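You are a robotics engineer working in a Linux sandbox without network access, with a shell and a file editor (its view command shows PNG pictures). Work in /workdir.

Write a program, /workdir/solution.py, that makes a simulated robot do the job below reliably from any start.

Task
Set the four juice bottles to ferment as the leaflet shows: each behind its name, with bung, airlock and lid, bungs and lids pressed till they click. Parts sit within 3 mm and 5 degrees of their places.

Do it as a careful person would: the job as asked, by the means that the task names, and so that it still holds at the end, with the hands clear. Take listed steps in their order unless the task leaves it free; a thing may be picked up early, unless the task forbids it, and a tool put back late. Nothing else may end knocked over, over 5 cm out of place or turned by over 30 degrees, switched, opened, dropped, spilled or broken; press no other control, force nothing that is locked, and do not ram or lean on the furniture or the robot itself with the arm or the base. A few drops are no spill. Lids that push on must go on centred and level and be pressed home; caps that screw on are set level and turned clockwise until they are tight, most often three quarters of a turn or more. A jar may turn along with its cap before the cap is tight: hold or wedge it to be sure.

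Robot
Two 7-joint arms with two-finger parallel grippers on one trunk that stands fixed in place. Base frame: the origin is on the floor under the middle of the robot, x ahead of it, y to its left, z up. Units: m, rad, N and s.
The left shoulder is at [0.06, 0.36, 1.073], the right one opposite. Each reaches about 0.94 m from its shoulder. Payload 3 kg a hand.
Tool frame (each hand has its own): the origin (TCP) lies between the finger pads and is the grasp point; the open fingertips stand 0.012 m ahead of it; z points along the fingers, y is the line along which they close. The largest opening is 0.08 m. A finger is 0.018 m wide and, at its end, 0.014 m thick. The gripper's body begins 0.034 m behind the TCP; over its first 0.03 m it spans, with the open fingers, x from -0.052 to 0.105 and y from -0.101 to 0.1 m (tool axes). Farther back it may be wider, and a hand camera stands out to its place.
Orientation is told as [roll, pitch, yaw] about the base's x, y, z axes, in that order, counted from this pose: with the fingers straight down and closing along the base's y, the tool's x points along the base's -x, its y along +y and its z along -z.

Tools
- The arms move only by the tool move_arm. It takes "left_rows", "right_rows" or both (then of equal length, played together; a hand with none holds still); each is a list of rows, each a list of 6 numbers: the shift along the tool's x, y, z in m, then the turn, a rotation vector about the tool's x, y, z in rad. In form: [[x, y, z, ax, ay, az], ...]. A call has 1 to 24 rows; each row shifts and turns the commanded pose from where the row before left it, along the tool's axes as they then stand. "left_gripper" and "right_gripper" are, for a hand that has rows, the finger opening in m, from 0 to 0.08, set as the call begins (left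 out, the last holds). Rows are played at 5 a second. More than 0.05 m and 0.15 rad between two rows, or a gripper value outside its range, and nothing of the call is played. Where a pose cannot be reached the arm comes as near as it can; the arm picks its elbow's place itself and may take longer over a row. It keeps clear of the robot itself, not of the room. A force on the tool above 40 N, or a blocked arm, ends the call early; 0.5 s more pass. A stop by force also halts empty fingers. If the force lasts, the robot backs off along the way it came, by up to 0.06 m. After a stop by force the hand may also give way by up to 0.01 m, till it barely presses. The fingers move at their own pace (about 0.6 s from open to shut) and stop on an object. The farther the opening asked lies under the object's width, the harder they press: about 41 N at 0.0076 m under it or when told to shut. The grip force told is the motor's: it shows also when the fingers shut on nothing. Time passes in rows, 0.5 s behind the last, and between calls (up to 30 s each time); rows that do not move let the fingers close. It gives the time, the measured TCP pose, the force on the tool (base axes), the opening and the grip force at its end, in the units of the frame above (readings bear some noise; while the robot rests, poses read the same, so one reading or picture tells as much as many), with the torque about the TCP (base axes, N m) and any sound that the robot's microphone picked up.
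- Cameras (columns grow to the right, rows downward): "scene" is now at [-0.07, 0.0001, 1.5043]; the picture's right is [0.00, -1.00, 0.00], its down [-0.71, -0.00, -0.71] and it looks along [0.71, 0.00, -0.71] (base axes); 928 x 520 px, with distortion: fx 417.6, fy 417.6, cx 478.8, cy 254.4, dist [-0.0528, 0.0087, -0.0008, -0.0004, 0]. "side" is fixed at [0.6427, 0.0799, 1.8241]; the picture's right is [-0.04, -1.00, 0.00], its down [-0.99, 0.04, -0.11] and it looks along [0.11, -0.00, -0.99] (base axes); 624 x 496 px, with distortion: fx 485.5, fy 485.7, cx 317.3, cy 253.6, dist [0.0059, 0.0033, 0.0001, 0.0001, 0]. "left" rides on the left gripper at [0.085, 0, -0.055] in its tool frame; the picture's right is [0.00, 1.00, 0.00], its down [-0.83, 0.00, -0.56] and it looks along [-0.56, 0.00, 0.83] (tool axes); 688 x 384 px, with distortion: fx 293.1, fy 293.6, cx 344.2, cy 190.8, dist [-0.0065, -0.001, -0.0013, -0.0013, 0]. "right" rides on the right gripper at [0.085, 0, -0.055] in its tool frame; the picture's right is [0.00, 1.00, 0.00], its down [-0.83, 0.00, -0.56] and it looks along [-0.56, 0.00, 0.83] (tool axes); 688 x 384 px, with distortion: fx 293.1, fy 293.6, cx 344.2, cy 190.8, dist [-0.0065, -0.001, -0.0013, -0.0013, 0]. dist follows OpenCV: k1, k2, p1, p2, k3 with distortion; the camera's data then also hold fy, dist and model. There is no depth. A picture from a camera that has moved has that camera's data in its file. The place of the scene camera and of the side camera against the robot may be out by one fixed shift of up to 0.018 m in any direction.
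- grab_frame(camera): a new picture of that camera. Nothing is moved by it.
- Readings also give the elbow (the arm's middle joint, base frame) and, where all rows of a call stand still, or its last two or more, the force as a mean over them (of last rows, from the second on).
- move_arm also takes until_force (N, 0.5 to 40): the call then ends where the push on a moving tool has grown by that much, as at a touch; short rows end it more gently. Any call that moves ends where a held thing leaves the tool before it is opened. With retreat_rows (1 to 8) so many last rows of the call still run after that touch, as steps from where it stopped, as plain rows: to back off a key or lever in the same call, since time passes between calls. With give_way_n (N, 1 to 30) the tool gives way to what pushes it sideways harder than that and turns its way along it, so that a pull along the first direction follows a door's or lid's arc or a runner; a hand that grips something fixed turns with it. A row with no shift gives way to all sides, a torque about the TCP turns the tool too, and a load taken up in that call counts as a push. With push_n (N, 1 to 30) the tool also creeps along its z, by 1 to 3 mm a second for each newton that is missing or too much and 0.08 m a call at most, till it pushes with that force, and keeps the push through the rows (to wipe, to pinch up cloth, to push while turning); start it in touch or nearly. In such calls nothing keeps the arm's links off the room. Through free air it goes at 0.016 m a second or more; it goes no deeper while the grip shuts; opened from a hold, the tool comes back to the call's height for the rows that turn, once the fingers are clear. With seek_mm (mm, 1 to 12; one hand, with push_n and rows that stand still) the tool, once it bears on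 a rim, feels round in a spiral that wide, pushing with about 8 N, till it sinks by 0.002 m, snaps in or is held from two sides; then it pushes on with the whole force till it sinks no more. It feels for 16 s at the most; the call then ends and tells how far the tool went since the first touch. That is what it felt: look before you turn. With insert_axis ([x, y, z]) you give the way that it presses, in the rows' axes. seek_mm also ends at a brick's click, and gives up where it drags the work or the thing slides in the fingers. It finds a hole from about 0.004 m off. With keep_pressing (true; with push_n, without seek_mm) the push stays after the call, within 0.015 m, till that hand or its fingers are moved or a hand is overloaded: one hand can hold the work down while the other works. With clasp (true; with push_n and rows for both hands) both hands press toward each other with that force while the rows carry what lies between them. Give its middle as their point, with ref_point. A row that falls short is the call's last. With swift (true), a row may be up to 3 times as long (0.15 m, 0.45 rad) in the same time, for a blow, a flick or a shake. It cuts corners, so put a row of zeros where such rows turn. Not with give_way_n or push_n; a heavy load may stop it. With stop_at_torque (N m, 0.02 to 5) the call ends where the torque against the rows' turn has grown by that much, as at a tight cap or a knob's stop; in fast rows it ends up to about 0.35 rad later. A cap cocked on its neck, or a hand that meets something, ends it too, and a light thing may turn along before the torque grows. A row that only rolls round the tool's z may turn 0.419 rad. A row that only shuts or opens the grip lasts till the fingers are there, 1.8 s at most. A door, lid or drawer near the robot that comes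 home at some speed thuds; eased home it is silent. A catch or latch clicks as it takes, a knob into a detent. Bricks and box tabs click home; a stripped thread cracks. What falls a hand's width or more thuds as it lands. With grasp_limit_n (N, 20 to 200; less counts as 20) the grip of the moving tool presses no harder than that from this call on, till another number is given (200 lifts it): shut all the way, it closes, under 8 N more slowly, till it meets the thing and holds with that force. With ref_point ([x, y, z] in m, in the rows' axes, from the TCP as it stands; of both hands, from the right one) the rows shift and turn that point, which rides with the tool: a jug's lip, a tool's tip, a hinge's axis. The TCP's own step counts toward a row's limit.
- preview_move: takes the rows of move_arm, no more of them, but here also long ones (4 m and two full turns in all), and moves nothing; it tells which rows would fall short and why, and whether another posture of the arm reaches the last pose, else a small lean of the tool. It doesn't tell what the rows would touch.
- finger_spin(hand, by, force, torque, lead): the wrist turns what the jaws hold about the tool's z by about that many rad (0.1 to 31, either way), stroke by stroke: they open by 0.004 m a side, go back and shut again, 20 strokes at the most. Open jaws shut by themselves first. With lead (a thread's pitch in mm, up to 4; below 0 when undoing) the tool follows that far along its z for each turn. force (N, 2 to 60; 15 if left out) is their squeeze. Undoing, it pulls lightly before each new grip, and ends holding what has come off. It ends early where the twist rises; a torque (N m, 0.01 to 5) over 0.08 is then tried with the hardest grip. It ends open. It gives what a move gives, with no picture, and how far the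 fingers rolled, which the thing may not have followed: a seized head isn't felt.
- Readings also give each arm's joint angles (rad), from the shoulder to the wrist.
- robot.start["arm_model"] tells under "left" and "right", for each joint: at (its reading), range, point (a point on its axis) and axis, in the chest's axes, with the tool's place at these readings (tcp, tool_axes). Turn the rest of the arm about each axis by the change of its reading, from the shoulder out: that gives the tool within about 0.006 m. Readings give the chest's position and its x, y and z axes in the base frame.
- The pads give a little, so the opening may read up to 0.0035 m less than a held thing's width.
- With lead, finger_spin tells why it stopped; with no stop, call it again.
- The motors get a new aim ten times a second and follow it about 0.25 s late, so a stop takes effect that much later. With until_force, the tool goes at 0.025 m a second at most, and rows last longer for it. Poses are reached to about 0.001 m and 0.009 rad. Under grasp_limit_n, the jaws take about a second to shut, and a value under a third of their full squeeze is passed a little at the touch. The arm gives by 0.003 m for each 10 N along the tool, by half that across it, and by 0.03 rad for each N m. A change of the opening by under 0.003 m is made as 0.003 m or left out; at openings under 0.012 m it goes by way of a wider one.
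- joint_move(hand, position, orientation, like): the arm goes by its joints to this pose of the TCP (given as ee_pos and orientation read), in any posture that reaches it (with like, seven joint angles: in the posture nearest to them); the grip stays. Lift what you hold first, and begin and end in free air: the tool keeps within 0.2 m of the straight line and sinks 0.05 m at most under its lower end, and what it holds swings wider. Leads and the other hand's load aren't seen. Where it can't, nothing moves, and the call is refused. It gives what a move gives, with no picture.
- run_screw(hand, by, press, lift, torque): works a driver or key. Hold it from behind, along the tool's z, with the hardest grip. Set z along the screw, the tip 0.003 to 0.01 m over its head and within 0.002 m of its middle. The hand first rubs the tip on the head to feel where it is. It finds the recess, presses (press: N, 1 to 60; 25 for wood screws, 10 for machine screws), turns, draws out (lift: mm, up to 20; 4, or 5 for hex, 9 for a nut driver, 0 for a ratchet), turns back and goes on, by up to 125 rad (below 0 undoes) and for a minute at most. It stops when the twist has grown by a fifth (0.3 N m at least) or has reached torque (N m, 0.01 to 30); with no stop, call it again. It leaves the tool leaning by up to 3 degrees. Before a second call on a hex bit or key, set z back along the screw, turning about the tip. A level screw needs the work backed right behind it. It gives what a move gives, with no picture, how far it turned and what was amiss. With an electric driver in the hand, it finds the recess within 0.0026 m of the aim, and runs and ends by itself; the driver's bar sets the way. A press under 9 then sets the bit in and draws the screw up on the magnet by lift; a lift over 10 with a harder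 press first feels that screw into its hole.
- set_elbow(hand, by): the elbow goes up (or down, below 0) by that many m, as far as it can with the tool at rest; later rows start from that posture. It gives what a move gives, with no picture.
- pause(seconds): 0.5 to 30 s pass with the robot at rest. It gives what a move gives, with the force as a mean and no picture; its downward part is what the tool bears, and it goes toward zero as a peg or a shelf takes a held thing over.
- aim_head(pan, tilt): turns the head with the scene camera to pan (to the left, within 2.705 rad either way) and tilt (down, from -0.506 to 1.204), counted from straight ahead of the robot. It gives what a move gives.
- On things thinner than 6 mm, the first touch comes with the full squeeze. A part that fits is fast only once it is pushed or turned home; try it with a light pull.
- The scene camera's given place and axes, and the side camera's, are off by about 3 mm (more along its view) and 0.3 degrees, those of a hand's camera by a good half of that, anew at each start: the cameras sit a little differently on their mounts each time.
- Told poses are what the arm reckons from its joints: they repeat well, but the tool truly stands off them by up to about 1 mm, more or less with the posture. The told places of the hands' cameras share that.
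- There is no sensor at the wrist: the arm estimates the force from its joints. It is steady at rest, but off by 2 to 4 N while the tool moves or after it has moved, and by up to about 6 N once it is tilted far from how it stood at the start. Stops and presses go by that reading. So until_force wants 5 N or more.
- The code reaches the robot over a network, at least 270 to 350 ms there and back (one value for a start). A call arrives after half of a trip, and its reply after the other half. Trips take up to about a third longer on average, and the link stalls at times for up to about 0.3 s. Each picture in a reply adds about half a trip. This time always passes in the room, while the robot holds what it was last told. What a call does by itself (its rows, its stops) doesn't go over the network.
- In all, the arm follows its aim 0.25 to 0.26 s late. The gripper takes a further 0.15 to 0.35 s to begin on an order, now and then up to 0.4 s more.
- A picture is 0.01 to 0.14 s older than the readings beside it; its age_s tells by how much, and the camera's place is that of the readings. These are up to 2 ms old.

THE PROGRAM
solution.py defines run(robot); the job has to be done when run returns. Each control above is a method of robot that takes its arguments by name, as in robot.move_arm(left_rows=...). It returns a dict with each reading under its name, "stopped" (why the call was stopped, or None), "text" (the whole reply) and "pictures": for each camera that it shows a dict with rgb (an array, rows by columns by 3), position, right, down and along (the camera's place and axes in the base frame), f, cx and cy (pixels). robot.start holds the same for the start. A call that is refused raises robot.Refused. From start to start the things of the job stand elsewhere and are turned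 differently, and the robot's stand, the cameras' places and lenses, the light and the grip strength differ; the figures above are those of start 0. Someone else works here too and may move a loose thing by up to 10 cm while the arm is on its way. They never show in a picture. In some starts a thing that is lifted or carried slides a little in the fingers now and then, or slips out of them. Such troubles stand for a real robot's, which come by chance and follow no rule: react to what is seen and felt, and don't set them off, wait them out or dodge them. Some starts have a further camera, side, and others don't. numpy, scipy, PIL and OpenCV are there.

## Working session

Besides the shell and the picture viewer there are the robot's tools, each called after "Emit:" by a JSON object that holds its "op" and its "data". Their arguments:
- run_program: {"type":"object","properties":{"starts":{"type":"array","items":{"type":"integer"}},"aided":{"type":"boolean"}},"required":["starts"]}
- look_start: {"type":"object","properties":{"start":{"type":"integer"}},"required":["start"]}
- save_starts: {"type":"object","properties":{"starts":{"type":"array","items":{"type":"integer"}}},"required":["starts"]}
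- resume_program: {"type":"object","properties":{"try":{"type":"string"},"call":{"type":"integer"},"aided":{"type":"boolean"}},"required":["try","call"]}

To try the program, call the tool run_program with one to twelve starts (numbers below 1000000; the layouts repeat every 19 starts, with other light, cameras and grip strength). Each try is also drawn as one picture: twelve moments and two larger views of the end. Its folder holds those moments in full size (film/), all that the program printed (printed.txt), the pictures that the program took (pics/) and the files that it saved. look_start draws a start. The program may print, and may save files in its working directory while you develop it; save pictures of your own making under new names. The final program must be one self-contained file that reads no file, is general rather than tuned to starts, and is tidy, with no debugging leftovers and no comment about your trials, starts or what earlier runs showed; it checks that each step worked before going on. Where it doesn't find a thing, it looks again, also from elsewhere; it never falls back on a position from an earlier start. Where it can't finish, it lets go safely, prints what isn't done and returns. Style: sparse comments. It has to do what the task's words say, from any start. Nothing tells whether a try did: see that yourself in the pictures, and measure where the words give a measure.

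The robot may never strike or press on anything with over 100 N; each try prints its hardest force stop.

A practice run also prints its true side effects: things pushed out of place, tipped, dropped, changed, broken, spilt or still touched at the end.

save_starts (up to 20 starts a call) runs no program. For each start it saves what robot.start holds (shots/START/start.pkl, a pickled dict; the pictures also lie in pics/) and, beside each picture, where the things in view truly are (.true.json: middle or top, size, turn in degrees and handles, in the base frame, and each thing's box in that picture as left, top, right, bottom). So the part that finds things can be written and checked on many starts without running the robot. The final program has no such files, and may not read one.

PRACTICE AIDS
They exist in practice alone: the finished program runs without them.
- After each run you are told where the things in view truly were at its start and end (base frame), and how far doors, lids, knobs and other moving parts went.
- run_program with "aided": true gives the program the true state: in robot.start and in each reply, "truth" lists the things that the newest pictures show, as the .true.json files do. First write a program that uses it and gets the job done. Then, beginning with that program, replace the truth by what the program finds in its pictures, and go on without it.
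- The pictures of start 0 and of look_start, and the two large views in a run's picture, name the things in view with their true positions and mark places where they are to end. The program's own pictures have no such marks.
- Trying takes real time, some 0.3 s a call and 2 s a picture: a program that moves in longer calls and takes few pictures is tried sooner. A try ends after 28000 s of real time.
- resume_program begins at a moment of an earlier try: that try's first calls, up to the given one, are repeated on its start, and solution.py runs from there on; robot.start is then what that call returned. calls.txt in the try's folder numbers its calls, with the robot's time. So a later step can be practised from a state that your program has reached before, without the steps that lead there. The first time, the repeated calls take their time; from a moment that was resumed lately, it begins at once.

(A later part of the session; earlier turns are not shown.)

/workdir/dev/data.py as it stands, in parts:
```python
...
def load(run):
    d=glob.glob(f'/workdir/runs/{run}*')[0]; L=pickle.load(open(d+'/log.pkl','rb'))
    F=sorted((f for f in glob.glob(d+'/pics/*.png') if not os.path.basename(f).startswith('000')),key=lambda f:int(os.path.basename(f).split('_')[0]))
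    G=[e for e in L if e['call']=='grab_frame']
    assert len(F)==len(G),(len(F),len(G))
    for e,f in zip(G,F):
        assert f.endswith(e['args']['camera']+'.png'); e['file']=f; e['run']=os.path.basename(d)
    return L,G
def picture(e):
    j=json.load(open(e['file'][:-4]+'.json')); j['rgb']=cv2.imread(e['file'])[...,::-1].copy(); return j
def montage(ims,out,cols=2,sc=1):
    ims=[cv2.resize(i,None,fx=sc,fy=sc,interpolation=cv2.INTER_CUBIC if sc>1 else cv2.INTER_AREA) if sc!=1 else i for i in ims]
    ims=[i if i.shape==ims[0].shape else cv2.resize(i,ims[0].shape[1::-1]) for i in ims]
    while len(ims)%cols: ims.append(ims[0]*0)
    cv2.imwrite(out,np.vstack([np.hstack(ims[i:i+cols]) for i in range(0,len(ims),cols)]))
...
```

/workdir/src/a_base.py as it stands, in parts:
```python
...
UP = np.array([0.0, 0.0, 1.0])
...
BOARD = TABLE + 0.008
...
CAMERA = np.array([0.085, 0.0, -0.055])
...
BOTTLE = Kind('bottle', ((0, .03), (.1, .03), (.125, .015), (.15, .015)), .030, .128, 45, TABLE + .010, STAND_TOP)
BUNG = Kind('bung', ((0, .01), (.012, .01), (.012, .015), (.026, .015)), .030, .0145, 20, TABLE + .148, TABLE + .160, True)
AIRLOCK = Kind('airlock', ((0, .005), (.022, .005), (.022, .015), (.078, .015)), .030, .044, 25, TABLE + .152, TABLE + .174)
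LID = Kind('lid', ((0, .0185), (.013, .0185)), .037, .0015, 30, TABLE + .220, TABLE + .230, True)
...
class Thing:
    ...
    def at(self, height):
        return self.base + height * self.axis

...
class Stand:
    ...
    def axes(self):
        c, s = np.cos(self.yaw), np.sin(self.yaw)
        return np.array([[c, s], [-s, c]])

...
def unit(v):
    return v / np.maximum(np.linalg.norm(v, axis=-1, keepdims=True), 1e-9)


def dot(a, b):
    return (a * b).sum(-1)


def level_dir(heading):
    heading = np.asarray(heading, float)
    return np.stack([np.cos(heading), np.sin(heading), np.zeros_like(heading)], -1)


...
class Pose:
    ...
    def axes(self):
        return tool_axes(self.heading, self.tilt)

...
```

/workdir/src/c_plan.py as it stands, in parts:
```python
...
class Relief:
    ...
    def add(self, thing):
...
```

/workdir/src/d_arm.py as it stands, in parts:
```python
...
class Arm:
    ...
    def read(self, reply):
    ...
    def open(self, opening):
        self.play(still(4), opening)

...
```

View /workdir/dev/a.png

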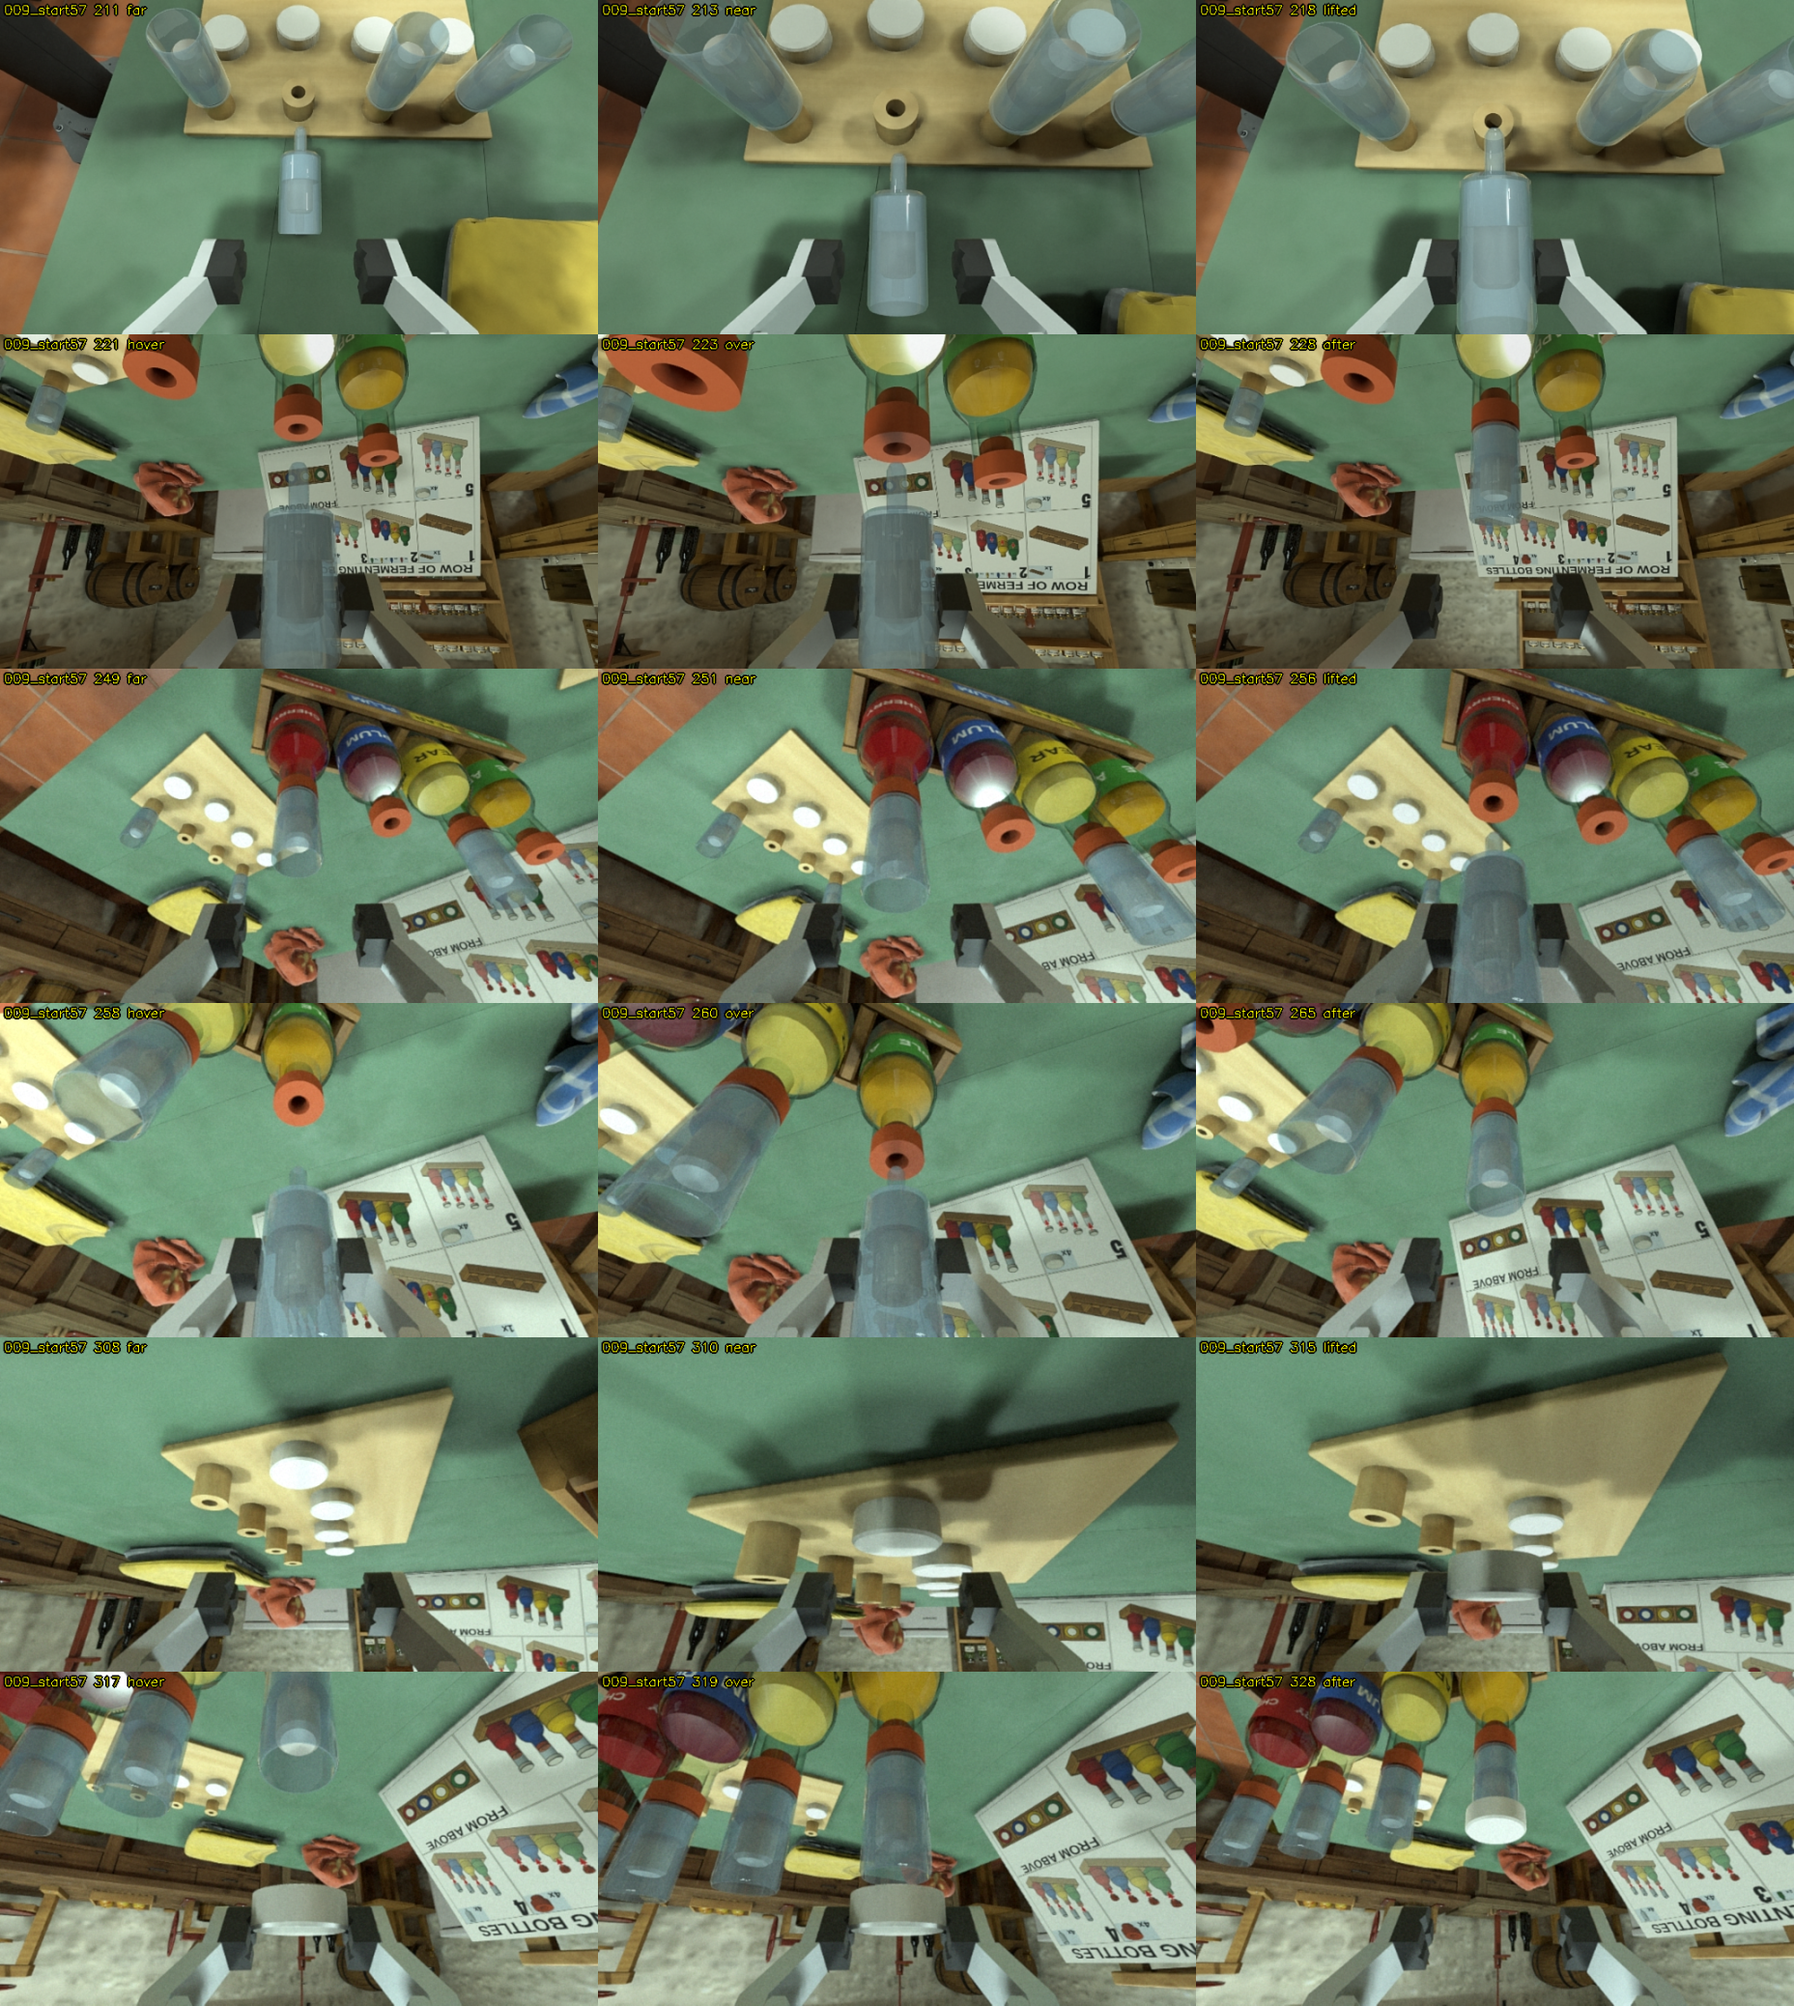

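```bash
cd /workdir; python3 - <<'E'
import sys; sys.path.insert(0,'dev')
from data import *
from scipy.spatial.transform import Rotation
np.set_printoptions(precision=2,suppress=True,linewidth=200)
for run in ['008_start13','009_start31','009_start45','009_start57','009_start87']:
    L,G=load(run)
    for hand in ('left','right'):
        T=[];R=[];K=set()
        for e in G:
            if e.get('hand')==hand:
                j=json.load(open(e['file'][:-4]+'.json'))
                T.append((np.array(j['position'])-e['p'])@e['axes'])
                M=np.array([j['right'],j['down'],j['along']])@e['axes']
                a=np.radians(34); N=np.array([[0,1,0],[-np.cos(a),0,-np.sin(a)],[-np.sin(a),0,np.cos(a)]])
                R.append(np.degrees(Rotation.from_matrix(M.T@N).as_rotvec()))
                K.add((j['f'],j['cx'],j['cy'],tuple(j['dist'])))
        T=1000*np.array(T);R=np.array(R)
        print(run,hand,len(T),T.mean(0),T.std(0),np.abs(T-T.mean(0)).max(0),R.mean(0),R.std(0),K)
for s in range(0,19,3):
    j=json.load(open(f'shots/{s}/pics/000_left.json')); print(s,j['f'],j['cx'],j['cy'],j['dist'])
E
```

```text
008_start13 left 24 [ 84.71   0.41 -54.91] [0.22 0.19 0.21] [0.38 0.41 0.67] [ 0.06 -0.26  0.01] [0.04 0.04 0.06] {(293.1, 344.2, 190.8, (-0.0065, -0.001, -0.0013, -0.0013, 0))}
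008_start13 right 94 [ 84.95   0.49 -55.9 ] [0.48 0.49 0.22] [1.21 1.47 1.05] [ 0.04 -0.19  0.02] [0.06 0.05 0.04] {(293.1, 344.2, 190.8, (-0.0065, -0.001, -0.0013, -0.0013, 0))}
009_start31 left 52 [ 85.33   0.22 -54.89] [0.33 0.57 0.23] [1.04 1.13 0.6 ] [-0.03 -0.18  0.04] [0.07 0.06 0.04] {(293.1, 344.2, 190.8, (-0.0065, -0.001, -0.0013, -0.0013, 0))}
009_start31 right 64 [ 85.4    0.22 -56.02] [0.65 0.57 0.31] [1.64 1.14 0.89] [-0.03 -0.22  0.02] [0.06 0.06 0.04] {(293.1, 344.2, 190.8, (-0.0065, -0.001, -0.0013, -0.0013, 0))}
009_start45 left 25 [ 85.33   0.18 -54.86] [0.29 0.49 0.22] [0.76 0.94 0.46] [ 0.02 -0.18  0.02] [0.04 0.05 0.02] {(293.1, 344.2, 190.8, (-0.0065, -0.001, -0.0013, -0.0013, 0))}
009_start45 right 77 [ 85.48   0.23 -55.99] [0.54 0.48 0.28] [1.07 1.08 0.76] [-0.01 -0.2   0.02] [0.03 0.05 0.03] {(293.1, 344.2, 190.8, (-0.0065, -0.001, -0.0013, -0.0013, 0))}
009_start57 left 49 [ 84.68   0.51 -54.8 ] [0.43 0.39 0.21] [1.49 1.17 0.52] [-0.02 -0.24 -0.04] [0.05 0.03 0.03] {(293.1, 344.2, 190.8, (-0.0065, -0.001, -0.0013, -0.0013, 0))}
009_start57 right 70 [ 85.09   0.44 -56.16] [0.73 0.73 0.39] [1.64 1.94 1.28] [ 0.01 -0.24 -0.06] [0.05 0.04 0.08] {(293.1, 344.2, 190.8, (-0.0065, -0.001, -0.0013, -0.0013, 0))}
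009_start87 left 77 [ 84.57  -0.48 -54.79] [0.29 0.53 0.24] [1.23 1.69 0.56] [ 0.03 -0.18  0.04] [0.05 0.05 0.04] {(293.1, 344.2, 190.8, (-0.0065, -0.001, -0.0013, -0.0013, 0))}
009_start87 right 82 [ 84.88   0.03 -56.34] [0.95 0.58 0.41] [2.07 1.73 1.42] [ 0.   -0.18  0.03] [0.06 0.07 0.07] {(293.1, 344.2, 190.8, (-0.0065, -0.001, -0.0013, -0.0013, 0))}
0 293.1 344.2 190.8 [-0.0065, -0.001, -0.0013, -0.0013, 0]
3 293.1 344.2 190.8 [-0.0065, -0.001, -0.0013, -0.0013, 0]
6 293.1 344.2 190.8 [-0.0065, -0.001, -0.0013, -0.0013, 0]
9 293.1 344.2 190.8 [-0.0065, -0.001, -0.0013, -0.0013, 0]
12 293.1 344.2 190.8 [-0.0065, -0.001, -0.0013, -0.0013, 0]
15 293.1 344.2 190.8 [-0.0065, -0.001, -0.0013, -0.0013, 0]
18 293.1 344.2 190.8 [-0.0065, -0.001, -0.0013, -0.0013, 0]
```

```bash
cd /workdir; python3 - <<'E'
import sys; sys.path.insert(0,'dev')
from data import *
ims=[]
for run in ['009_start57','009_start31']:
    L,G=load(run)
    for hand in ('left','right'):
        S=[cv2.imread(e['file']).astype('f4') for e in G if e.get('hand')==hand and e.get('tag') in('survey','names')]
        m=np.median(S,0)
        m=(255*(m/255)**0.6).astype('u1')
        ims.append(np.hstack([m[255:384,120:260],m[255:384,430:570]]))
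montage(ims,'dev/a.png',2,3.3)
E
```

```text
(no output)
```

View /workdir/dev/a.png

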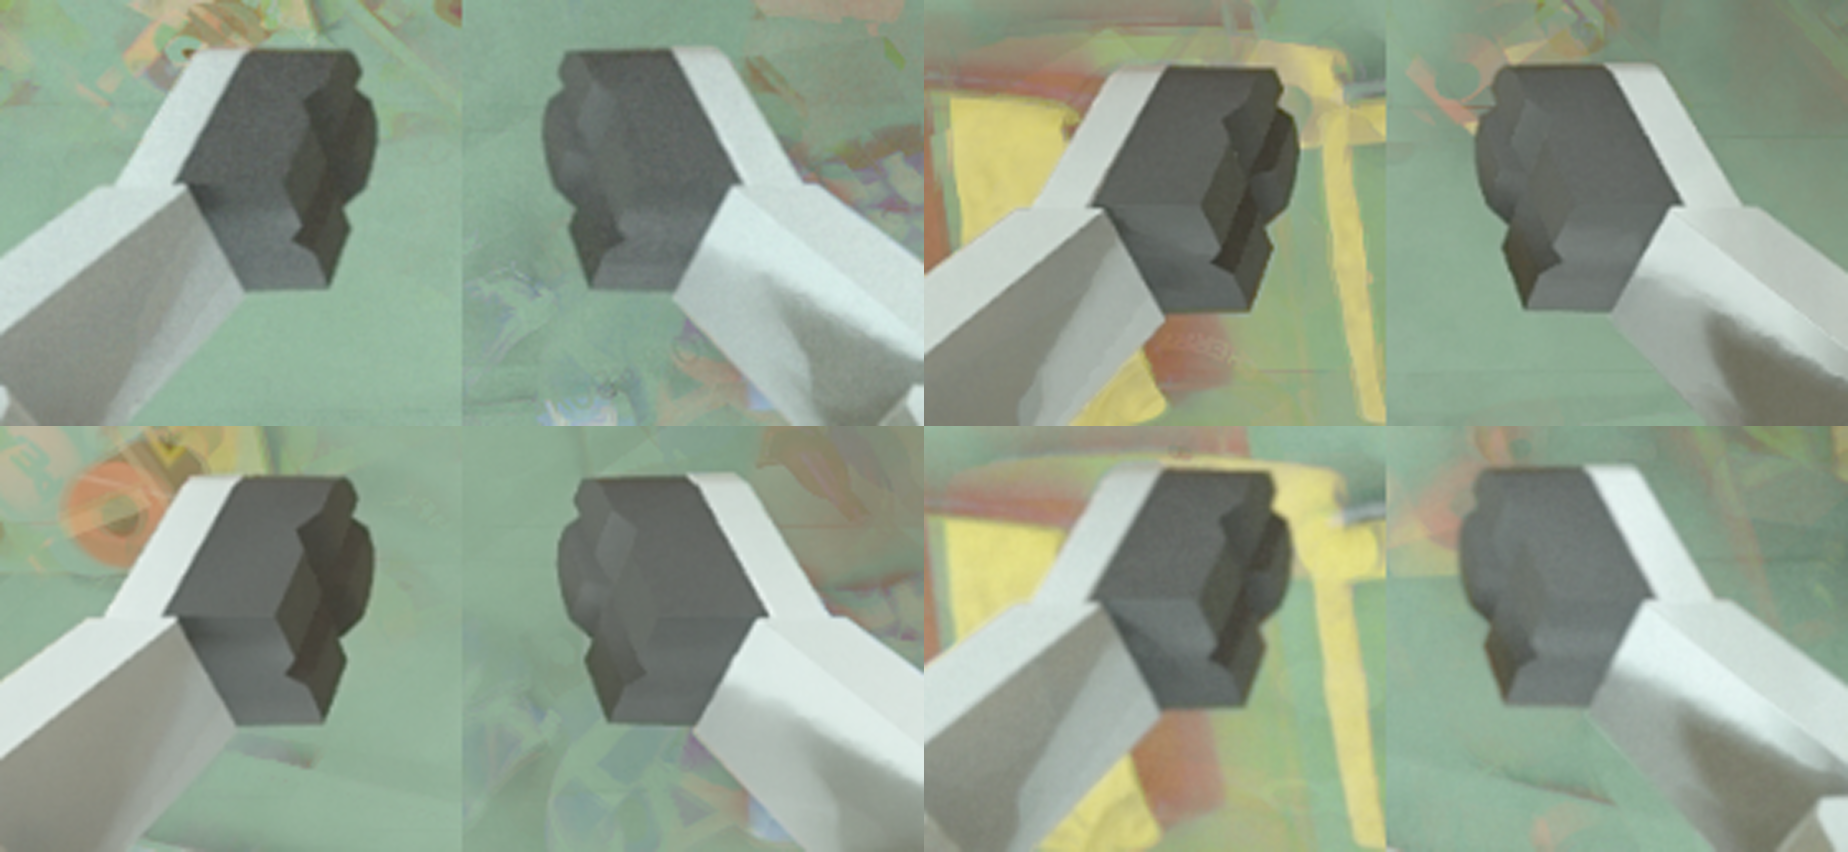

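```bash
cd /workdir; cat > dev/core0.py <<'E'
import sys; sys.path.insert(0,'/workdir/dev')
exec(open('/workdir/src/a_base.py').read())
from data import *
np.set_printoptions(precision=2,suppress=True,linewidth=200)
A34=np.radians(33.8)
CAMERA_AXES=np.array([[0,1,0],[-np.cos(A34),0,-np.sin(A34)],[-np.sin(A34),0,np.cos(A34)]])
class View:
    def __init__(s,e,offset=np.zeros(3),told=False,turn=np.zeros(3)):
        pic=picture(e); s.e=e
        s.lens=lens=np.array([[pic['f'],0,pic['cx']],[0,pic['fy'],pic['cy']],[0,0,1]])
        s.rgb=rgb=cv2.undistort(pic['rgb'].astype('f4'),lens,np.array(pic['dist'],float))
        s.pic=pic; s.place(offset,told,turn)
        sm=cv2.GaussianBlur(rgb,(0,0),0.7)
        gx,gy=(cv2.Sobel(sm,-1,*d,scale=1/8) for d in ((1,0),(0,1)))
        ed=np.dstack([(gx*gx-gy*gy).sum(-1),2*(gx*gy).sum(-1)])
        peak=cv2.dilate(np.linalg.norm(ed,axis=-1),np.ones((5,5)))
        floor=(0.025*(cv2.blur(rgb.mean(-1),(9,9))+30))**2
        s.edges=ed/(peak+floor)[...,None]
    def place(s,offset,told,turn=np.zeros(3)):
        e,pic=s.e,s.pic
        if told:
            M=np.array([pic['right'],pic['down'],pic['along']]); axes=M.T@CAMERA_AXES; p=np.array(pic['position'])-axes@CAMERA
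        else: p,axes=e['p'],e['axes']
        s.p,s.axes=p,axes
        s.eye=p+axes@(CAMERA+offset); s.matrix=s.lens@CAMERA_AXES@Rotation.from_rotvec(turn).as_matrix().T@axes.T
    def project(s,P):
        q=(P-s.eye)@s.matrix.T
        return q[...,:2]/np.maximum(q[...,2:],1e-3)
    def sample(s,im,px):
        sh=px.shape[:-1]; px=px.reshape(-1,sh[-1],2).astype('f4')
        return cv2.remap(im,px,None,cv2.INTER_LINEAR).reshape(sh+im.shape[2:])
    def normals(s,P,T):
        d=unit(s.project(P+1e-4*T)-s.project(P)); return d[...,::-1]*(1,-1)
    def response(s,px,n):
        ab=s.sample(s.edges,px); return ab[...,0]*(n[...,0]**2-n[...,1]**2)+ab[...,1]*2*n[...,0]*n[...,1]
    def miss(s,P,T,reach):
        n=s.normals(P,T); px=s.project(P); o=np.linspace(-2.5,2.5,21)[:,None]*reach
        r=np.maximum(s.response(px+o[...,None]*n,n),0); w=r*r*np.exp(-.5*(o/reach)**2)
        return (w*o).sum(0)/(w.sum(0)+1e-9),w.max(0),n
def kind_of(n): return BOTTLE if 'bottle' in n else LID if 'lid' in n else BUNG if 'bung' in n else AIRLOCK
def true_things(e):
    out=[];stand=None
    for t in e['reply']['truth']:
        if 'stand' in t['name']: stand=Stand(np.array(t['centre'][:2]),np.radians(t['yaw'])); continue
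        k=kind_of(t['name']); c=np.array(t['centre'])
        th=Thing(k,c-UP*k.height/2,UP.copy(),t['name'].split()[0] if k is BOTTLE else None); th.tilt=t['tilt']; th.yaw=t['yaw']; th.c=c; out.append(th)
    return out,stand
RUNS=['008_start13','009_start31','009_start45','009_start57','009_start87']
def ring(c,r,n=40,axis=UP):
    a=np.linspace(0,2*np.pi,n,endpoint=False); d=level_dir(a); return c+r*d,np.cross(UP,d)
E
cat > dev/b1.py <<'E'
exec(open('/workdir/dev/core0.py').read())
# bundle: camera offset from lid and bung top rings on the board, with told tool pose or told camera pose
import pickle
res={}
for run in RUNS:
    L,G=load(run)
    for hand in ('left','right'):
        obs=[]
        for e in G:
            if e.get('hand')!=hand: continue
            T,_=true_things(e); v=View(e)
            for t in T:
                if t.kind in(LID,BUNG) and t.tilt<1 and np.linalg.norm(t.c-e['p'])>.02:
                    top=t.at(t.kind.height)
                    if t.kind is BUNG and any(o.kind is AIRLOCK and np.linalg.norm(o.c[:2]-t.c[:2])<.02 for o in T): continue
                    if t.base[2]<.735: top[2]=BOARD+t.kind.height
                    P,Tn=ring(top,t.kind.width/2); px=v.project(P)
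                    d=np.linalg.norm(top-v.eye)
                    if px.min()<5 or px[:,0].max()>680 or px[:,1].max()>300 or d>.45 or unit(v.eye-top)[2]<.5: continue
                    g=np.mgrid[-.005:.0051:.0005,-.005:.0051:.0005].T.reshape(-1,2)@np.eye(3)[:2]
                    sc=v.response(v.project(P+g[:,None]),v.normals(P,Tn)).mean(1); i=sc.argmax()
                    if sc[i]<.45: continue
                    sh=np.r_[g[i][:2],0]; r=t.kind.width/2
                    for it in range(6):
                        P,Tn=ring(top+sh,r); m,w,n=v.miss(P,Tn,1.0); px=v.project(P)
                        J=np.stack([dot(v.project(P+1e-4*k)-px,n)/1e-4 for k in (np.array([1.,0,0]),np.array([0,1.,0]),np.cross(Tn,UP))],1)
                        dx=np.linalg.lstsq(J*np.sqrt(w)[:,None],m*np.sqrt(w),rcond=None)[0]; sh[:2]+=dx[:2]; r+=dx[2]
                    M=np.array([v.pic['right'],v.pic['down'],v.pic['along']])
                    obs.append(dict(top=top,px=v.project(top+sh),p=e['p'],axes=e['axes'],M=M,pos=np.array(v.pic['position']),r=r,kind=t.kind.name,n=e['n'],lens=v.lens,d=d,tag=e['tag']))
        res[run,hand]=obs; print(run,hand,len(obs),[1000*np.median([o['r'] for o in obs if o['kind']==k] or [0]) for k in('lid','bung')],flush=True)
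pickle.dump(res,open('/workdir/dev/b1.pkl','wb'))
E
time python3 dev/b1.py
```

```text
008_start13 left 47 [np.float64(18.081282856274417), np.float64(14.828404457363202)]
008_start13 right 82 [np.float64(17.93131194036467), np.float64(14.681209773933396)]
009_start31 left 49 [np.float64(17.954791849083055), np.float64(14.882715100020802)]
009_start31 right 116 [np.float64(18.168186624396323), np.float64(14.905867501788313)]
009_start45 left 47 [np.float64(18.375605674904914), np.float64(14.990473865855565)]
009_start45 right 116 [np.float64(17.95645415049712), np.float64(14.779074745370778)]
009_start57 left 84 [np.float64(18.009109529486466), np.float64(14.80329316265765)]
009_start57 right 130 [np.float64(18.129258331929194), np.float64(14.975838479297629)]
009_start87 left 49 [np.float64(17.94941450014851), np.float64(14.809273303022573)]
009_start87 right 57 [np.float64(18.038881694359745), np.float64(14.992083741231905)]
real	0m28.224s
user	0m23.978s
sys	0m2.345s
```

```bash
cd /workdir; cat > dev/b2.py <<'E'
exec(open('/workdir/dev/core0.py').read())
import pickle
from scipy.optimize import least_squares
res=pickle.load(open('/workdir/dev/b1.pkl','rb'))
for (run,hand),obs in res.items():
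    out=[]
    for told in (False,True):
        AX=np.array([o['M'].T@CAMERA_AXES if told else o['axes'] for o in obs]); 
        P=np.array([o['pos']-a@CAMERA if told else o['p'] for o,a in zip(obs,AX)])
        top=np.array([o['top'] for o in obs]); px=np.array([o['px'] for o in obs]); d=np.array([o['d'] for o in obs]); K=obs[0]['lens']
        def f(x,rot=True):
            q=np.einsum('ni,nij->nj',top-P,AX)-CAMERA-x[:3]/1000
            if rot: q=q@Rotation.from_rotvec(np.radians(x[3:])).as_matrix()
            q=q@CAMERA_AXES.T@K.T
            return ((q[:,:2]/q[:,2:]-px)*d[:,None]/293*1000).ravel()
        a=least_squares(f,np.zeros(6),loss='soft_l1',f_scale=.7); b=least_squares(lambda x:f(x,False),np.zeros(3),loss='soft_l1',f_scale=.7)
        print(run,hand,'told' if told else 'tool',a.x,'mad %.2f'%(1.48*np.median(abs(a.fun))),b.x,'mad %.2f'%(1.48*np.median(abs(b.fun))))
E
python3 dev/b2.py
```

```text
008_start13 left tool [-0.19  0.7   1.05  0.11 -0.59 -0.2 ] mad 0.30 [-3.42  0.96 -1.21] mad 0.44
008_start13 left told [ 0.13  0.44  0.87  0.06 -0.13 -0.19] mad 0.33 [-0.9   0.89  0.17] mad 0.36
008_start13 right tool [ 0.78 -0.34 -3.5   0.01 -0.54 -0.19] mad 0.75 [-1.91  0.23 -4.82] mad 1.05
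008_start13 right told [ 0.64 -0.8  -2.74  0.   -0.11 -0.26] mad 0.65 [-0.24 -0.08 -3.29] mad 0.87
009_start31 left tool [-1.36  0.49  0.39  0.24 -0.73 -0.07] mad 0.72 [-4.23 -0.3  -2.03] mad 1.34
009_start31 left told [-0.32  1.36 -0.33  0.39 -0.53 -0.1 ] mad 0.87 [-2.57 -0.21 -2.52] mad 1.54
009_start31 right tool [-0.41  1.04 -1.11  0.   -0.51 -0.07] mad 0.64 [-2.19  1.26 -2.25] mad 0.90
009_start31 right told [ 0.27  0.65 -0.3   0.07 -0.31 -0.11] mad 0.89 [-0.95  0.67 -0.96] mad 1.08
009_start45 left tool [-0.38  2.    0.85  0.03 -0.48 -0.12] mad 0.46 [-2.61  2.42 -0.82] mad 0.80
009_start45 left told [ 0.19  1.63  1.11  0.07 -0.18 -0.28] mad 0.40 [-1.29  2.52  0.1 ] mad 0.68
009_start45 right tool [ 1.36 -1.52 -2.37  0.01 -0.44 -0.36] mad 0.68 [ 0.42 -0.8  -3.58] mad 0.97
009_start45 right told [ 0.62 -1.93 -1.71  0.09  0.02 -0.59] mad 1.11 [ 1.27 -0.83 -2.15] mad 1.41
009_start57 left tool [-0.92 -0.13 -0.85  0.06 -0.32 -0.21] mad 0.55 [-2.69  0.34 -2.03] mad 0.75
009_start57 left told [-0.24  0.52 -0.75  0.15 -0.04  0.03] mad 0.43 [-0.35 -0.27 -1.21] mad 0.48
009_start57 right tool [-0.15 -0.34  0.28  0.08 -0.47 -0.17] mad 0.68 [-1.79 -0.26 -0.62] mad 0.91
009_start57 right told [ 0.19 -1.11  0.84 -0.02 -0.09 -0.05] mad 1.06 [-0.18 -0.88  0.65] mad 1.17
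009_start87 left tool [ 0.86 -0.24 -1.32 -0.46 -0.45 -0.14] mad 0.47 [-1.11  1.87 -0.9 ] mad 0.89
009_start87 left told [ 1.18 -0.07 -0.95 -0.48 -0.1  -0.2 ] mad 0.45 [-0.11  2.28  0.77] mad 0.93
009_start87 right tool [ 1.37 -1.93 -0.29 -0.12 -0.54 -0.19] mad 0.56 [-0.39 -1.02 -1.3 ] mad 0.98
009_start87 right told [ 0.5  -1.75  0.75 -0.17  0.06 -0.18] mad 0.65 [ 0.73 -0.61  0.95] mad 0.66
```

```bash
cd /workdir; sed -i 's/A34=np.radians(33.8)/A34=np.radians(34.2)/' dev/core0.py; python3 dev/b2.py | grep tool; cat > dev/b3.py <<'E'
exec(open('/workdir/dev/core0.py').read())
# back-project the pad's corners of the mean start picture
ims=[]
for s in range(19):
    for h in('left','right'):
        e=dict(file=f'/workdir/shots/{s}/pics/000_{h}.png',p=np.zeros(3),axes=np.eye(3)); v=View(e); ims.append(v.rgb)
e=dict(file='/workdir/shots/0/pics/000_left.png',p=np.zeros(3),axes=np.eye(3)); v=View(e)
im=(255*(np.mean(ims,0)/255)**.6).astype('u1')[...,::-1]
Z=6; big=cv2.resize(im,None,fx=Z,fy=Z,interpolation=cv2.INTER_CUBIC)
segs=[((.009,.042,.012),(.009,.051,.012)),((.009,.052,.012),(.009,.052,-.009)),((.009,.051,-.009),(-.009,.051,-.009)),((-.009,.041,-.009),(-.009,.05,-.009)),((-.009,.04,-.009),(-.009,.04,-.003))]
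for a,b in segs:
    for sd in(1,-1):
        px=(v.project(np.array([a,b])*(1,sd,1))+.5)*Z-.5
        cv2.line(big,tuple(px[0].round().astype(int)),tuple(px[1].round().astype(int)),(0,0,255),1)
cv2.imwrite('/workdir/dev/a.png',np.hstack([big[250*Z:,120*Z:260*Z],big[250*Z:,430*Z:570*Z]]))
E
python3 dev/b3.py
```

```text
008_start13 left tool [-0.19  0.7   1.05  0.11 -0.19 -0.2 ] mad 0.30 [-1.5   1.   -0.02] mad 0.39
008_start13 right tool [ 0.78 -0.34 -3.5   0.01 -0.14 -0.19] mad 0.75 [-0.14  0.15 -3.95] mad 0.81
009_start31 left tool [-1.36  0.49  0.39  0.24 -0.33 -0.07] mad 0.72 [-2.68 -0.38 -0.95] mad 1.09
009_start31 right tool [-0.41  1.04 -1.11  0.   -0.11 -0.07] mad 0.64 [-0.79  1.23 -1.35] mad 0.72
009_start45 left tool [-0.38  2.    0.85  0.04 -0.08 -0.12] mad 0.46 [-0.91  2.39  0.47] mad 0.63
009_start45 right tool [ 1.36 -1.52 -2.37  0.01 -0.04 -0.36] mad 0.68 [ 1.74 -0.75 -2.74] mad 0.98
009_start57 left tool [-0.92 -0.13 -0.85  0.06  0.08 -0.21] mad 0.55 [-1.17  0.25 -0.8 ] mad 0.57
009_start57 right tool [-0.15 -0.34  0.28  0.08 -0.07 -0.17] mad 0.68 [-0.37 -0.31  0.1 ] mad 0.73
009_start87 left tool [ 0.86 -0.24 -1.32 -0.46 -0.05 -0.14] mad 0.47 [0.   1.95 0.24] mad 0.96
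009_start87 right tool [ 1.37 -1.93 -0.29 -0.12 -0.14 -0.2 ] mad 0.56 [ 0.92 -1.   -0.5 ] mad 0.66
```

View /workdir/dev/a.png

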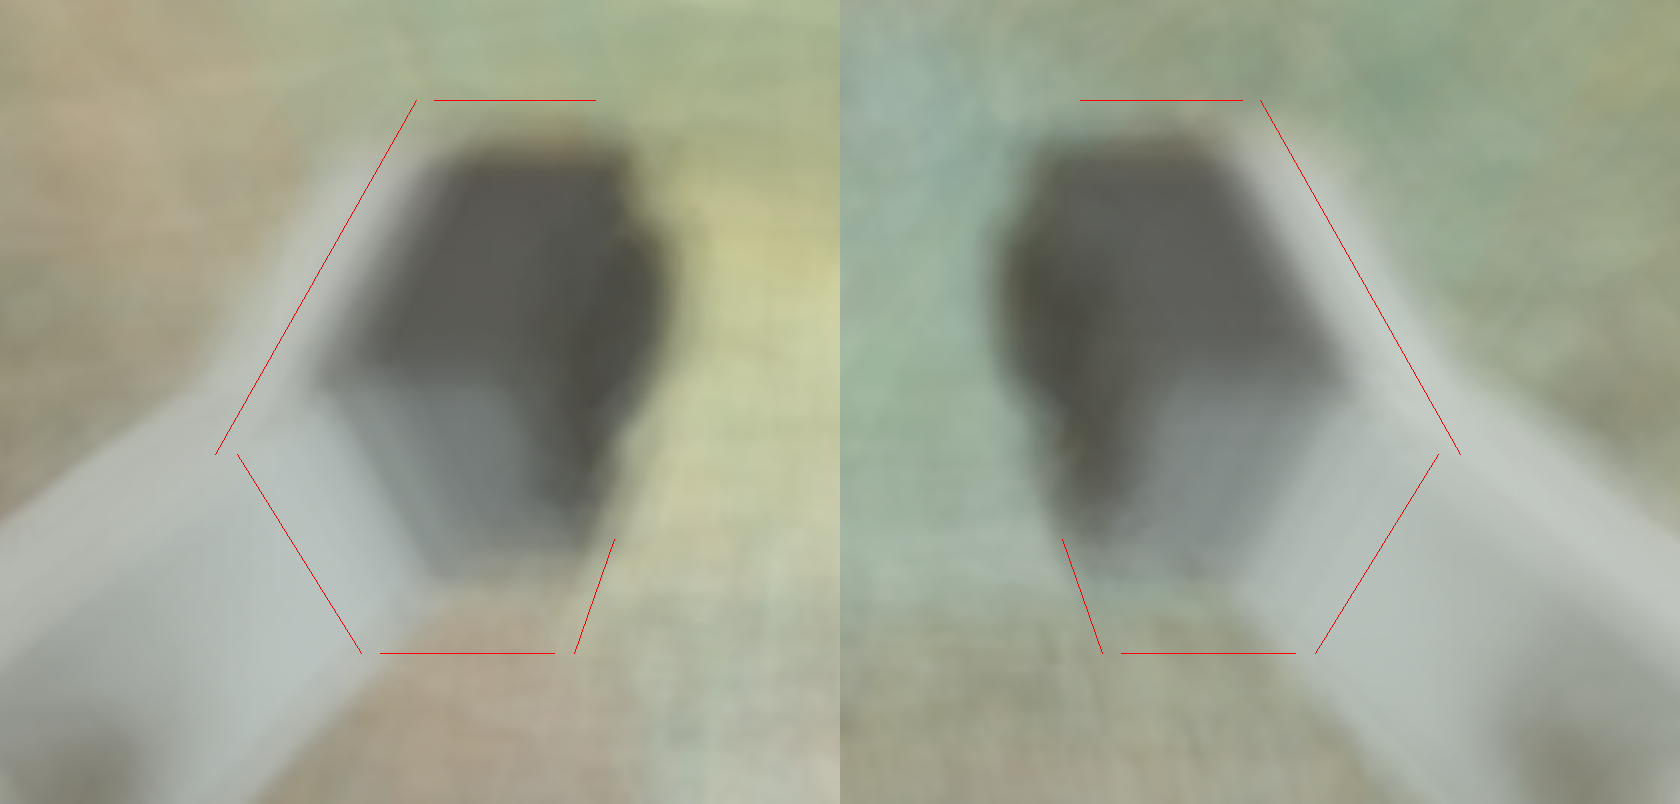

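```bash
cd /workdir; sed -i "s/s.pic=pic; s.place/s.lens=lens-[[0,0,.5],[0,0,.5],[0,0,0]]; s.pic=pic; s.place/" dev/core0.py; sed -i "s/K=obs\[0\]\['lens'\]/K=obs[0]['lens']-[[0,0,.5],[0,0,.5],[0,0,0]]/" dev/b2.py; python3 dev/b2.py | grep tool; cat > dev/b3.py <<'E'
exec(open('/workdir/dev/core0.py').read())
from scipy.optimize import least_squares
V=[]
for s in range(19):
    for h in('left','right'):
        V.append(View(dict(file=f'/workdir/shots/{s}/pics/000_{h}.png',p=np.zeros(3),axes=np.eye(3))))
for run in RUNS:
    L,G=load(run)
    for hand in('left','right'):
        e=[e for e in G if e.get('hand')==hand][0]; V.append(View(dict(file=e['file'],p=np.zeros(3),axes=np.eye(3))))
def model(m):
    zt,zb,xb,y1,y2,y3,y4,y5=m/1000; xf=.007
    segs=[((xf,.0415,zt),(xf,.0485,zt)),((xf,y1,zt-.002),(xf,y2,-.004)),((xf-.002,y3,-.006),(-.005,y4,-.006)),((xb,.0415,-.006),(xb,.0465,-.006)),((xb,y5,-.005),(xb,y5,-.002))]
    P=[];T=[]
    for a,b in segs:
        for sd in(1,-1):
            a_,b_=np.array([a,b])*(1,sd,1); P.append(a_+np.linspace(0,1,8)[:,None]*(b_-a_)); T.append(np.tile(unit(b_-a_),(8,1)))
    return np.vstack(P),np.vstack(T)
m=np.array([10.2,0,-7.4,50.5,50,49,48,40]); off=np.zeros((len(V),3))
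g=np.mgrid[-.006:.0061:.0005,-.006:.0061:.0005,-.006:.0061:.0005].T.reshape(-1,3)
for outer in range(3):
    P,T=model(m)
    for i,v in enumerate(V):
        sc=v.response(v.project(P-g[:,None]),v.normals(P,T)).mean(1); off[i]=g[sc.argmax()]
    for it in range(6):
        P,T=model(m); D=[]
        for i,v in enumerate(V):
            ms,w,n=v.miss(P-off[i],T,2 if outer==0 else 1); D.append((v.project(P-off[i])+ms[:,None]*n,n,np.sqrt(w)))
        def f(x):
            P,_=model(x[:8]); o=x[8:].reshape(-1,3)/1000
            return np.concatenate([dot(v.project(P-o[i])-D[i][0],D[i][1])*D[i][2] for i,v in enumerate(V)]+[1e5*o.mean(0),[x[1]]])
        r=least_squares(f,np.r_[m,off.ravel()*1000],max_nfev=3); m=r.x[:8]; off=r.x[8:].reshape(-1,3)/1000
    print(m,r.fun.std(),off.std(0)*1000)
P,T=model(m)
print(np.array([v.response(v.project(P-off[i]),v.normals(P,T)).mean() for i,v in enumerate(V)]))
print(off[38:]*1000); print(off[:38:2].mean(0)*1000,off[1:38:2].mean(0)*1000)
E
time python3 dev/b3.py
```

```text
008_start13 left tool [-0.2   0.4   1.52  0.15 -0.16 -0.15] mad 0.27 [-1.2   0.36  0.44] mad 0.36
008_start13 right tool [ 0.82 -0.51 -3.39  0.05 -0.07 -0.17] mad 0.67 [ 0.25 -0.28 -3.72] mad 0.68
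009_start31 left tool [-1.25  0.24  0.44  0.25 -0.26 -0.05] mad 0.77 [-2.32 -0.8  -0.72] mad 1.12
009_start31 right tool [-0.39  0.91 -1.04  0.05 -0.03 -0.04] mad 0.66 [-0.47  0.82 -1.09] mad 0.64
009_start45 left tool [-0.03  1.41  1.08  0.02 -0.06 -0.12] mad 0.47 [-0.49  1.89  0.75] mad 0.65
009_start45 right tool [ 1.41 -1.67 -2.41  0.06  0.05 -0.33] mad 0.73 [ 2.03 -1.15 -2.48] mad 0.94
009_start57 left tool [-0.91 -0.32 -0.7   0.09  0.15 -0.16] mad 0.53 [-0.79 -0.22 -0.53] mad 0.54
009_start57 right tool [-0.14 -0.5   0.32  0.12  0.02 -0.14] mad 0.71 [-0.06 -0.73  0.36] mad 0.62
009_start87 left tool [ 0.91 -0.41 -1.27 -0.44  0.03 -0.11] mad 0.49 [0.33 1.6  0.37] mad 0.97
009_start87 right tool [ 1.38 -1.94 -0.31 -0.04 -0.04 -0.15] mad 0.59 [ 1.27 -1.41 -0.32] mad 0.65
[11.14 -0.   -7.68 51.97 52.11 49.3  49.33 40.93] 0.427756517378055 [2.45 1.99 2.23]
[11.08 -0.   -7.67 50.48 50.58 47.85 47.86 39.56] 0.1560317304600257 [1.34 0.94 1.83]
[11.09 -0.   -7.67 50.48 50.58 47.85 47.86 39.56] 0.15596987872989485 [1.34 0.94 1.83]
[0.76 0.77 0.82 0.77 0.76 0.78 0.67 0.7  0.7  0.75 0.68 0.75 0.72 0.72 0.78 0.76 0.81 0.8  0.75 0.78 0.75 0.76 0.72 0.74 0.73 0.75 0.71 0.8  0.64 0.7  0.72 0.74 0.76 0.74 0.8  0.73 0.77 0.78 0.72
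 0.81 0.81 0.79 0.8  0.82 0.78 0.79 0.77 0.8 ]
[[-1.04  0.55  1.31]
 [ 1.34 -0.61 -2.5 ]
 [-2.45 -0.71  1.38]
 [-1.07  0.79 -1.03]
 [-0.69  1.66  1.39]
 [ 1.36 -0.87 -1.42]
 [-0.47 -0.08 -0.46]
 [-0.47 -0.47  1.57]
 [ 0.8   0.44 -0.23]
 [ 0.65 -1.58  1.21]]
[ 0.13  0.03 -0.13] [-0.03  0.01  0.06]
real	0m23.603s
user	0m30.254s
sys	0m1.679s
```

```bash
cd /workdir; cat >> dev/core0.py <<'E'
OFF=dict(zip([(r,h) for r in RUNS for h in('left','right')],np.array([[-1.04,0.55,1.31],[1.34,-0.61,-2.5],[-2.45,-0.71,1.38],[-1.07,0.79,-1.03],[-0.69,1.66,1.39],[1.36,-0.87,-1.42],[-0.47,-0.08,-0.46],[-0.47,-0.47,1.57],[0.8,0.44,-0.23],[0.65,-1.58,1.21]])/1000))
E
cat > dev/b4.py <<'E'
exec(open('/workdir/dev/core0.py').read())
acc={}
for run in RUNS:
    L,G=load(run)
    for e in G:
        if e.get('tag') not in('far','near','after','hover','over','lifted'): continue
        T,_=true_things(e); v=View(e,OFF[run,e['hand']])
        for t in T:
            d=np.linalg.norm(t.c-v.eye); px=v.project(t.c)
            if t.tilt>1 or d>.25 or abs(px[0]-344)>60 or not 30<px[1]<350: continue
            if any(o is not t and np.linalg.norm(o.c[:2]-t.c[:2])<.015 and o.c[2]>t.c[2] and np.linalg.norm(o.c-e['p'])>.05 for o in T): continue
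            key=t.kind.name+('_held' if np.linalg.norm(t.c-e['p'])<(.08 if t.kind is BOTTLE else .022) and e['tag'] in('hover','over','lifted') else '')
            H=np.arange(-.004,t.kind.height+.006,.0005); R=np.arange(.002,.036 if t.kind is BOTTLE else .022,.00025)
            to=(v.eye-t.c)*(1,1,0); dist=np.linalg.norm(to); to/=dist; ac=np.cross(UP,to)
            res=[]
            for a0 in (0,np.pi):
                a=a0+np.linspace(-1.3,1.3,15); dr=np.cos(a)[:,None]*to+np.sin(a)[:,None]*ac
                P=t.base+H[:,None,None,None]*UP+R[:,None,None]*dr; P=P.reshape(-1,15,3)
                res.append(v.response(v.project(P),v.normals(P,np.cross(UP,dr))).mean(1).reshape(len(H),len(R)))
            a=np.arccos(np.minimum(R/dist,1))[:,None]*(1,-1); dr=np.cos(a)[...,None]*to+np.sin(a)[...,None]*ac
            P=(t.base+H[:,None,None,None]*UP+R[:,None,None]*dr).reshape(-1,2,3)
            res.append(v.response(v.project(P),v.normals(P,UP)).mean(1).reshape(len(H),len(R))*(dist>.04))
            acc.setdefault(key,[]).append(np.array(res,'f4'))
import pickle; pickle.dump({k:(len(a),np.mean(a,0)) for k,a in acc.items()},open('/workdir/dev/b4.pkl','wb'))
E
time python3 dev/b4.py; cat > dev/b5.py <<'E'
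import pickle,cv2,numpy as np
A=pickle.load(open('/workdir/dev/b4.pkl','rb'))
from scipy.ndimage import maximum_filter
for k,(n,a) in sorted(A.items()):
    print(k,n)
    for nm,m in zip(('front','back'),a):
        pk=np.argwhere((m==maximum_filter(m,(9,9)))&(m>.16))
        print('  ',nm,' '.join('z%.1f r%.2f:%.2f |'%(-4+.5*i,2+.25*j,m[i,j]) for i,j in pk))
def panel(k,S):
    a=A[k][1]; im=np.hstack([np.pad(x[::-1],((0,0),(0,2)),constant_values=1) for x in a]); im=cv2.resize((np.clip(im/.6,0,1)*255).astype('u1'),None,fx=S/2,fy=S,interpolation=0)
    im=cv2.cvtColor(im,8)
    for z in range(0,160,10):
        y=int(im.shape[0]-(z+4.25)*2*S); cv2.putText(im,str(z),(0,y+4),0,.4,(0,255,255),1)
    cv2.putText(im,k,(30,12),0,.5,(0,255,0),1); return im
out=np.zeros((1500,1900,3),'u1')
for k,S,x,y in(('bottle',3,0,0),('bottle_held',3,630,0),('airlock',4,1280,0),('airlock_held',4,1280,720),('bung',4,0,980),('bung_held',4,500,980),('lid',4,0,1280),('lid_held',4,500,1280)):
    p=panel(k,S); out[y:y+p.shape[0],x:x+p.shape[1]]=p
cv2.imwrite('/workdir/dev/a.png',out)
E
python3 dev/b5.py
```

```text
Traceback (most recent call last):
  File "/workdir/dev/b4.py", line 19, in <module>
    res.append(v.response(v.project(P),v.normals(P,np.cross(UP,dr))).mean(1).reshape(len(H),len(R)))
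               ~~~~~~~~~~^^^^^^^^^^^^^^^^^^^^^^^^^^^^^^^^^^^^^^^^^^^
  File "<string>", line 35, in response
  File "<string>", line 31, in sample
cv2.error: OpenCV(4.12.0) /io/opencv/modules/imgproc/src/imgwarp.cpp:1713: error: (-215:Assertion failed) dst.cols < SHRT_MAX && dst.rows < SHRT_MAX && src.cols < SHRT_MAX && src.rows < SHRT_MAX in function 'remap'


real	0m0.962s
user	0m0.619s
sys	0m0.142s
Traceback (most recent call last):
  File "/workdir/dev/b5.py", line 2, in <module>
    A=pickle.load(open('/workdir/dev/b4.pkl','rb'))
                  ~~~~^^^^^^^^^^^^^^^^^^^^^^^^^^^^
FileNotFoundError: [Errno 2] No such file or directory: '/workdir/dev/b4.pkl'
```

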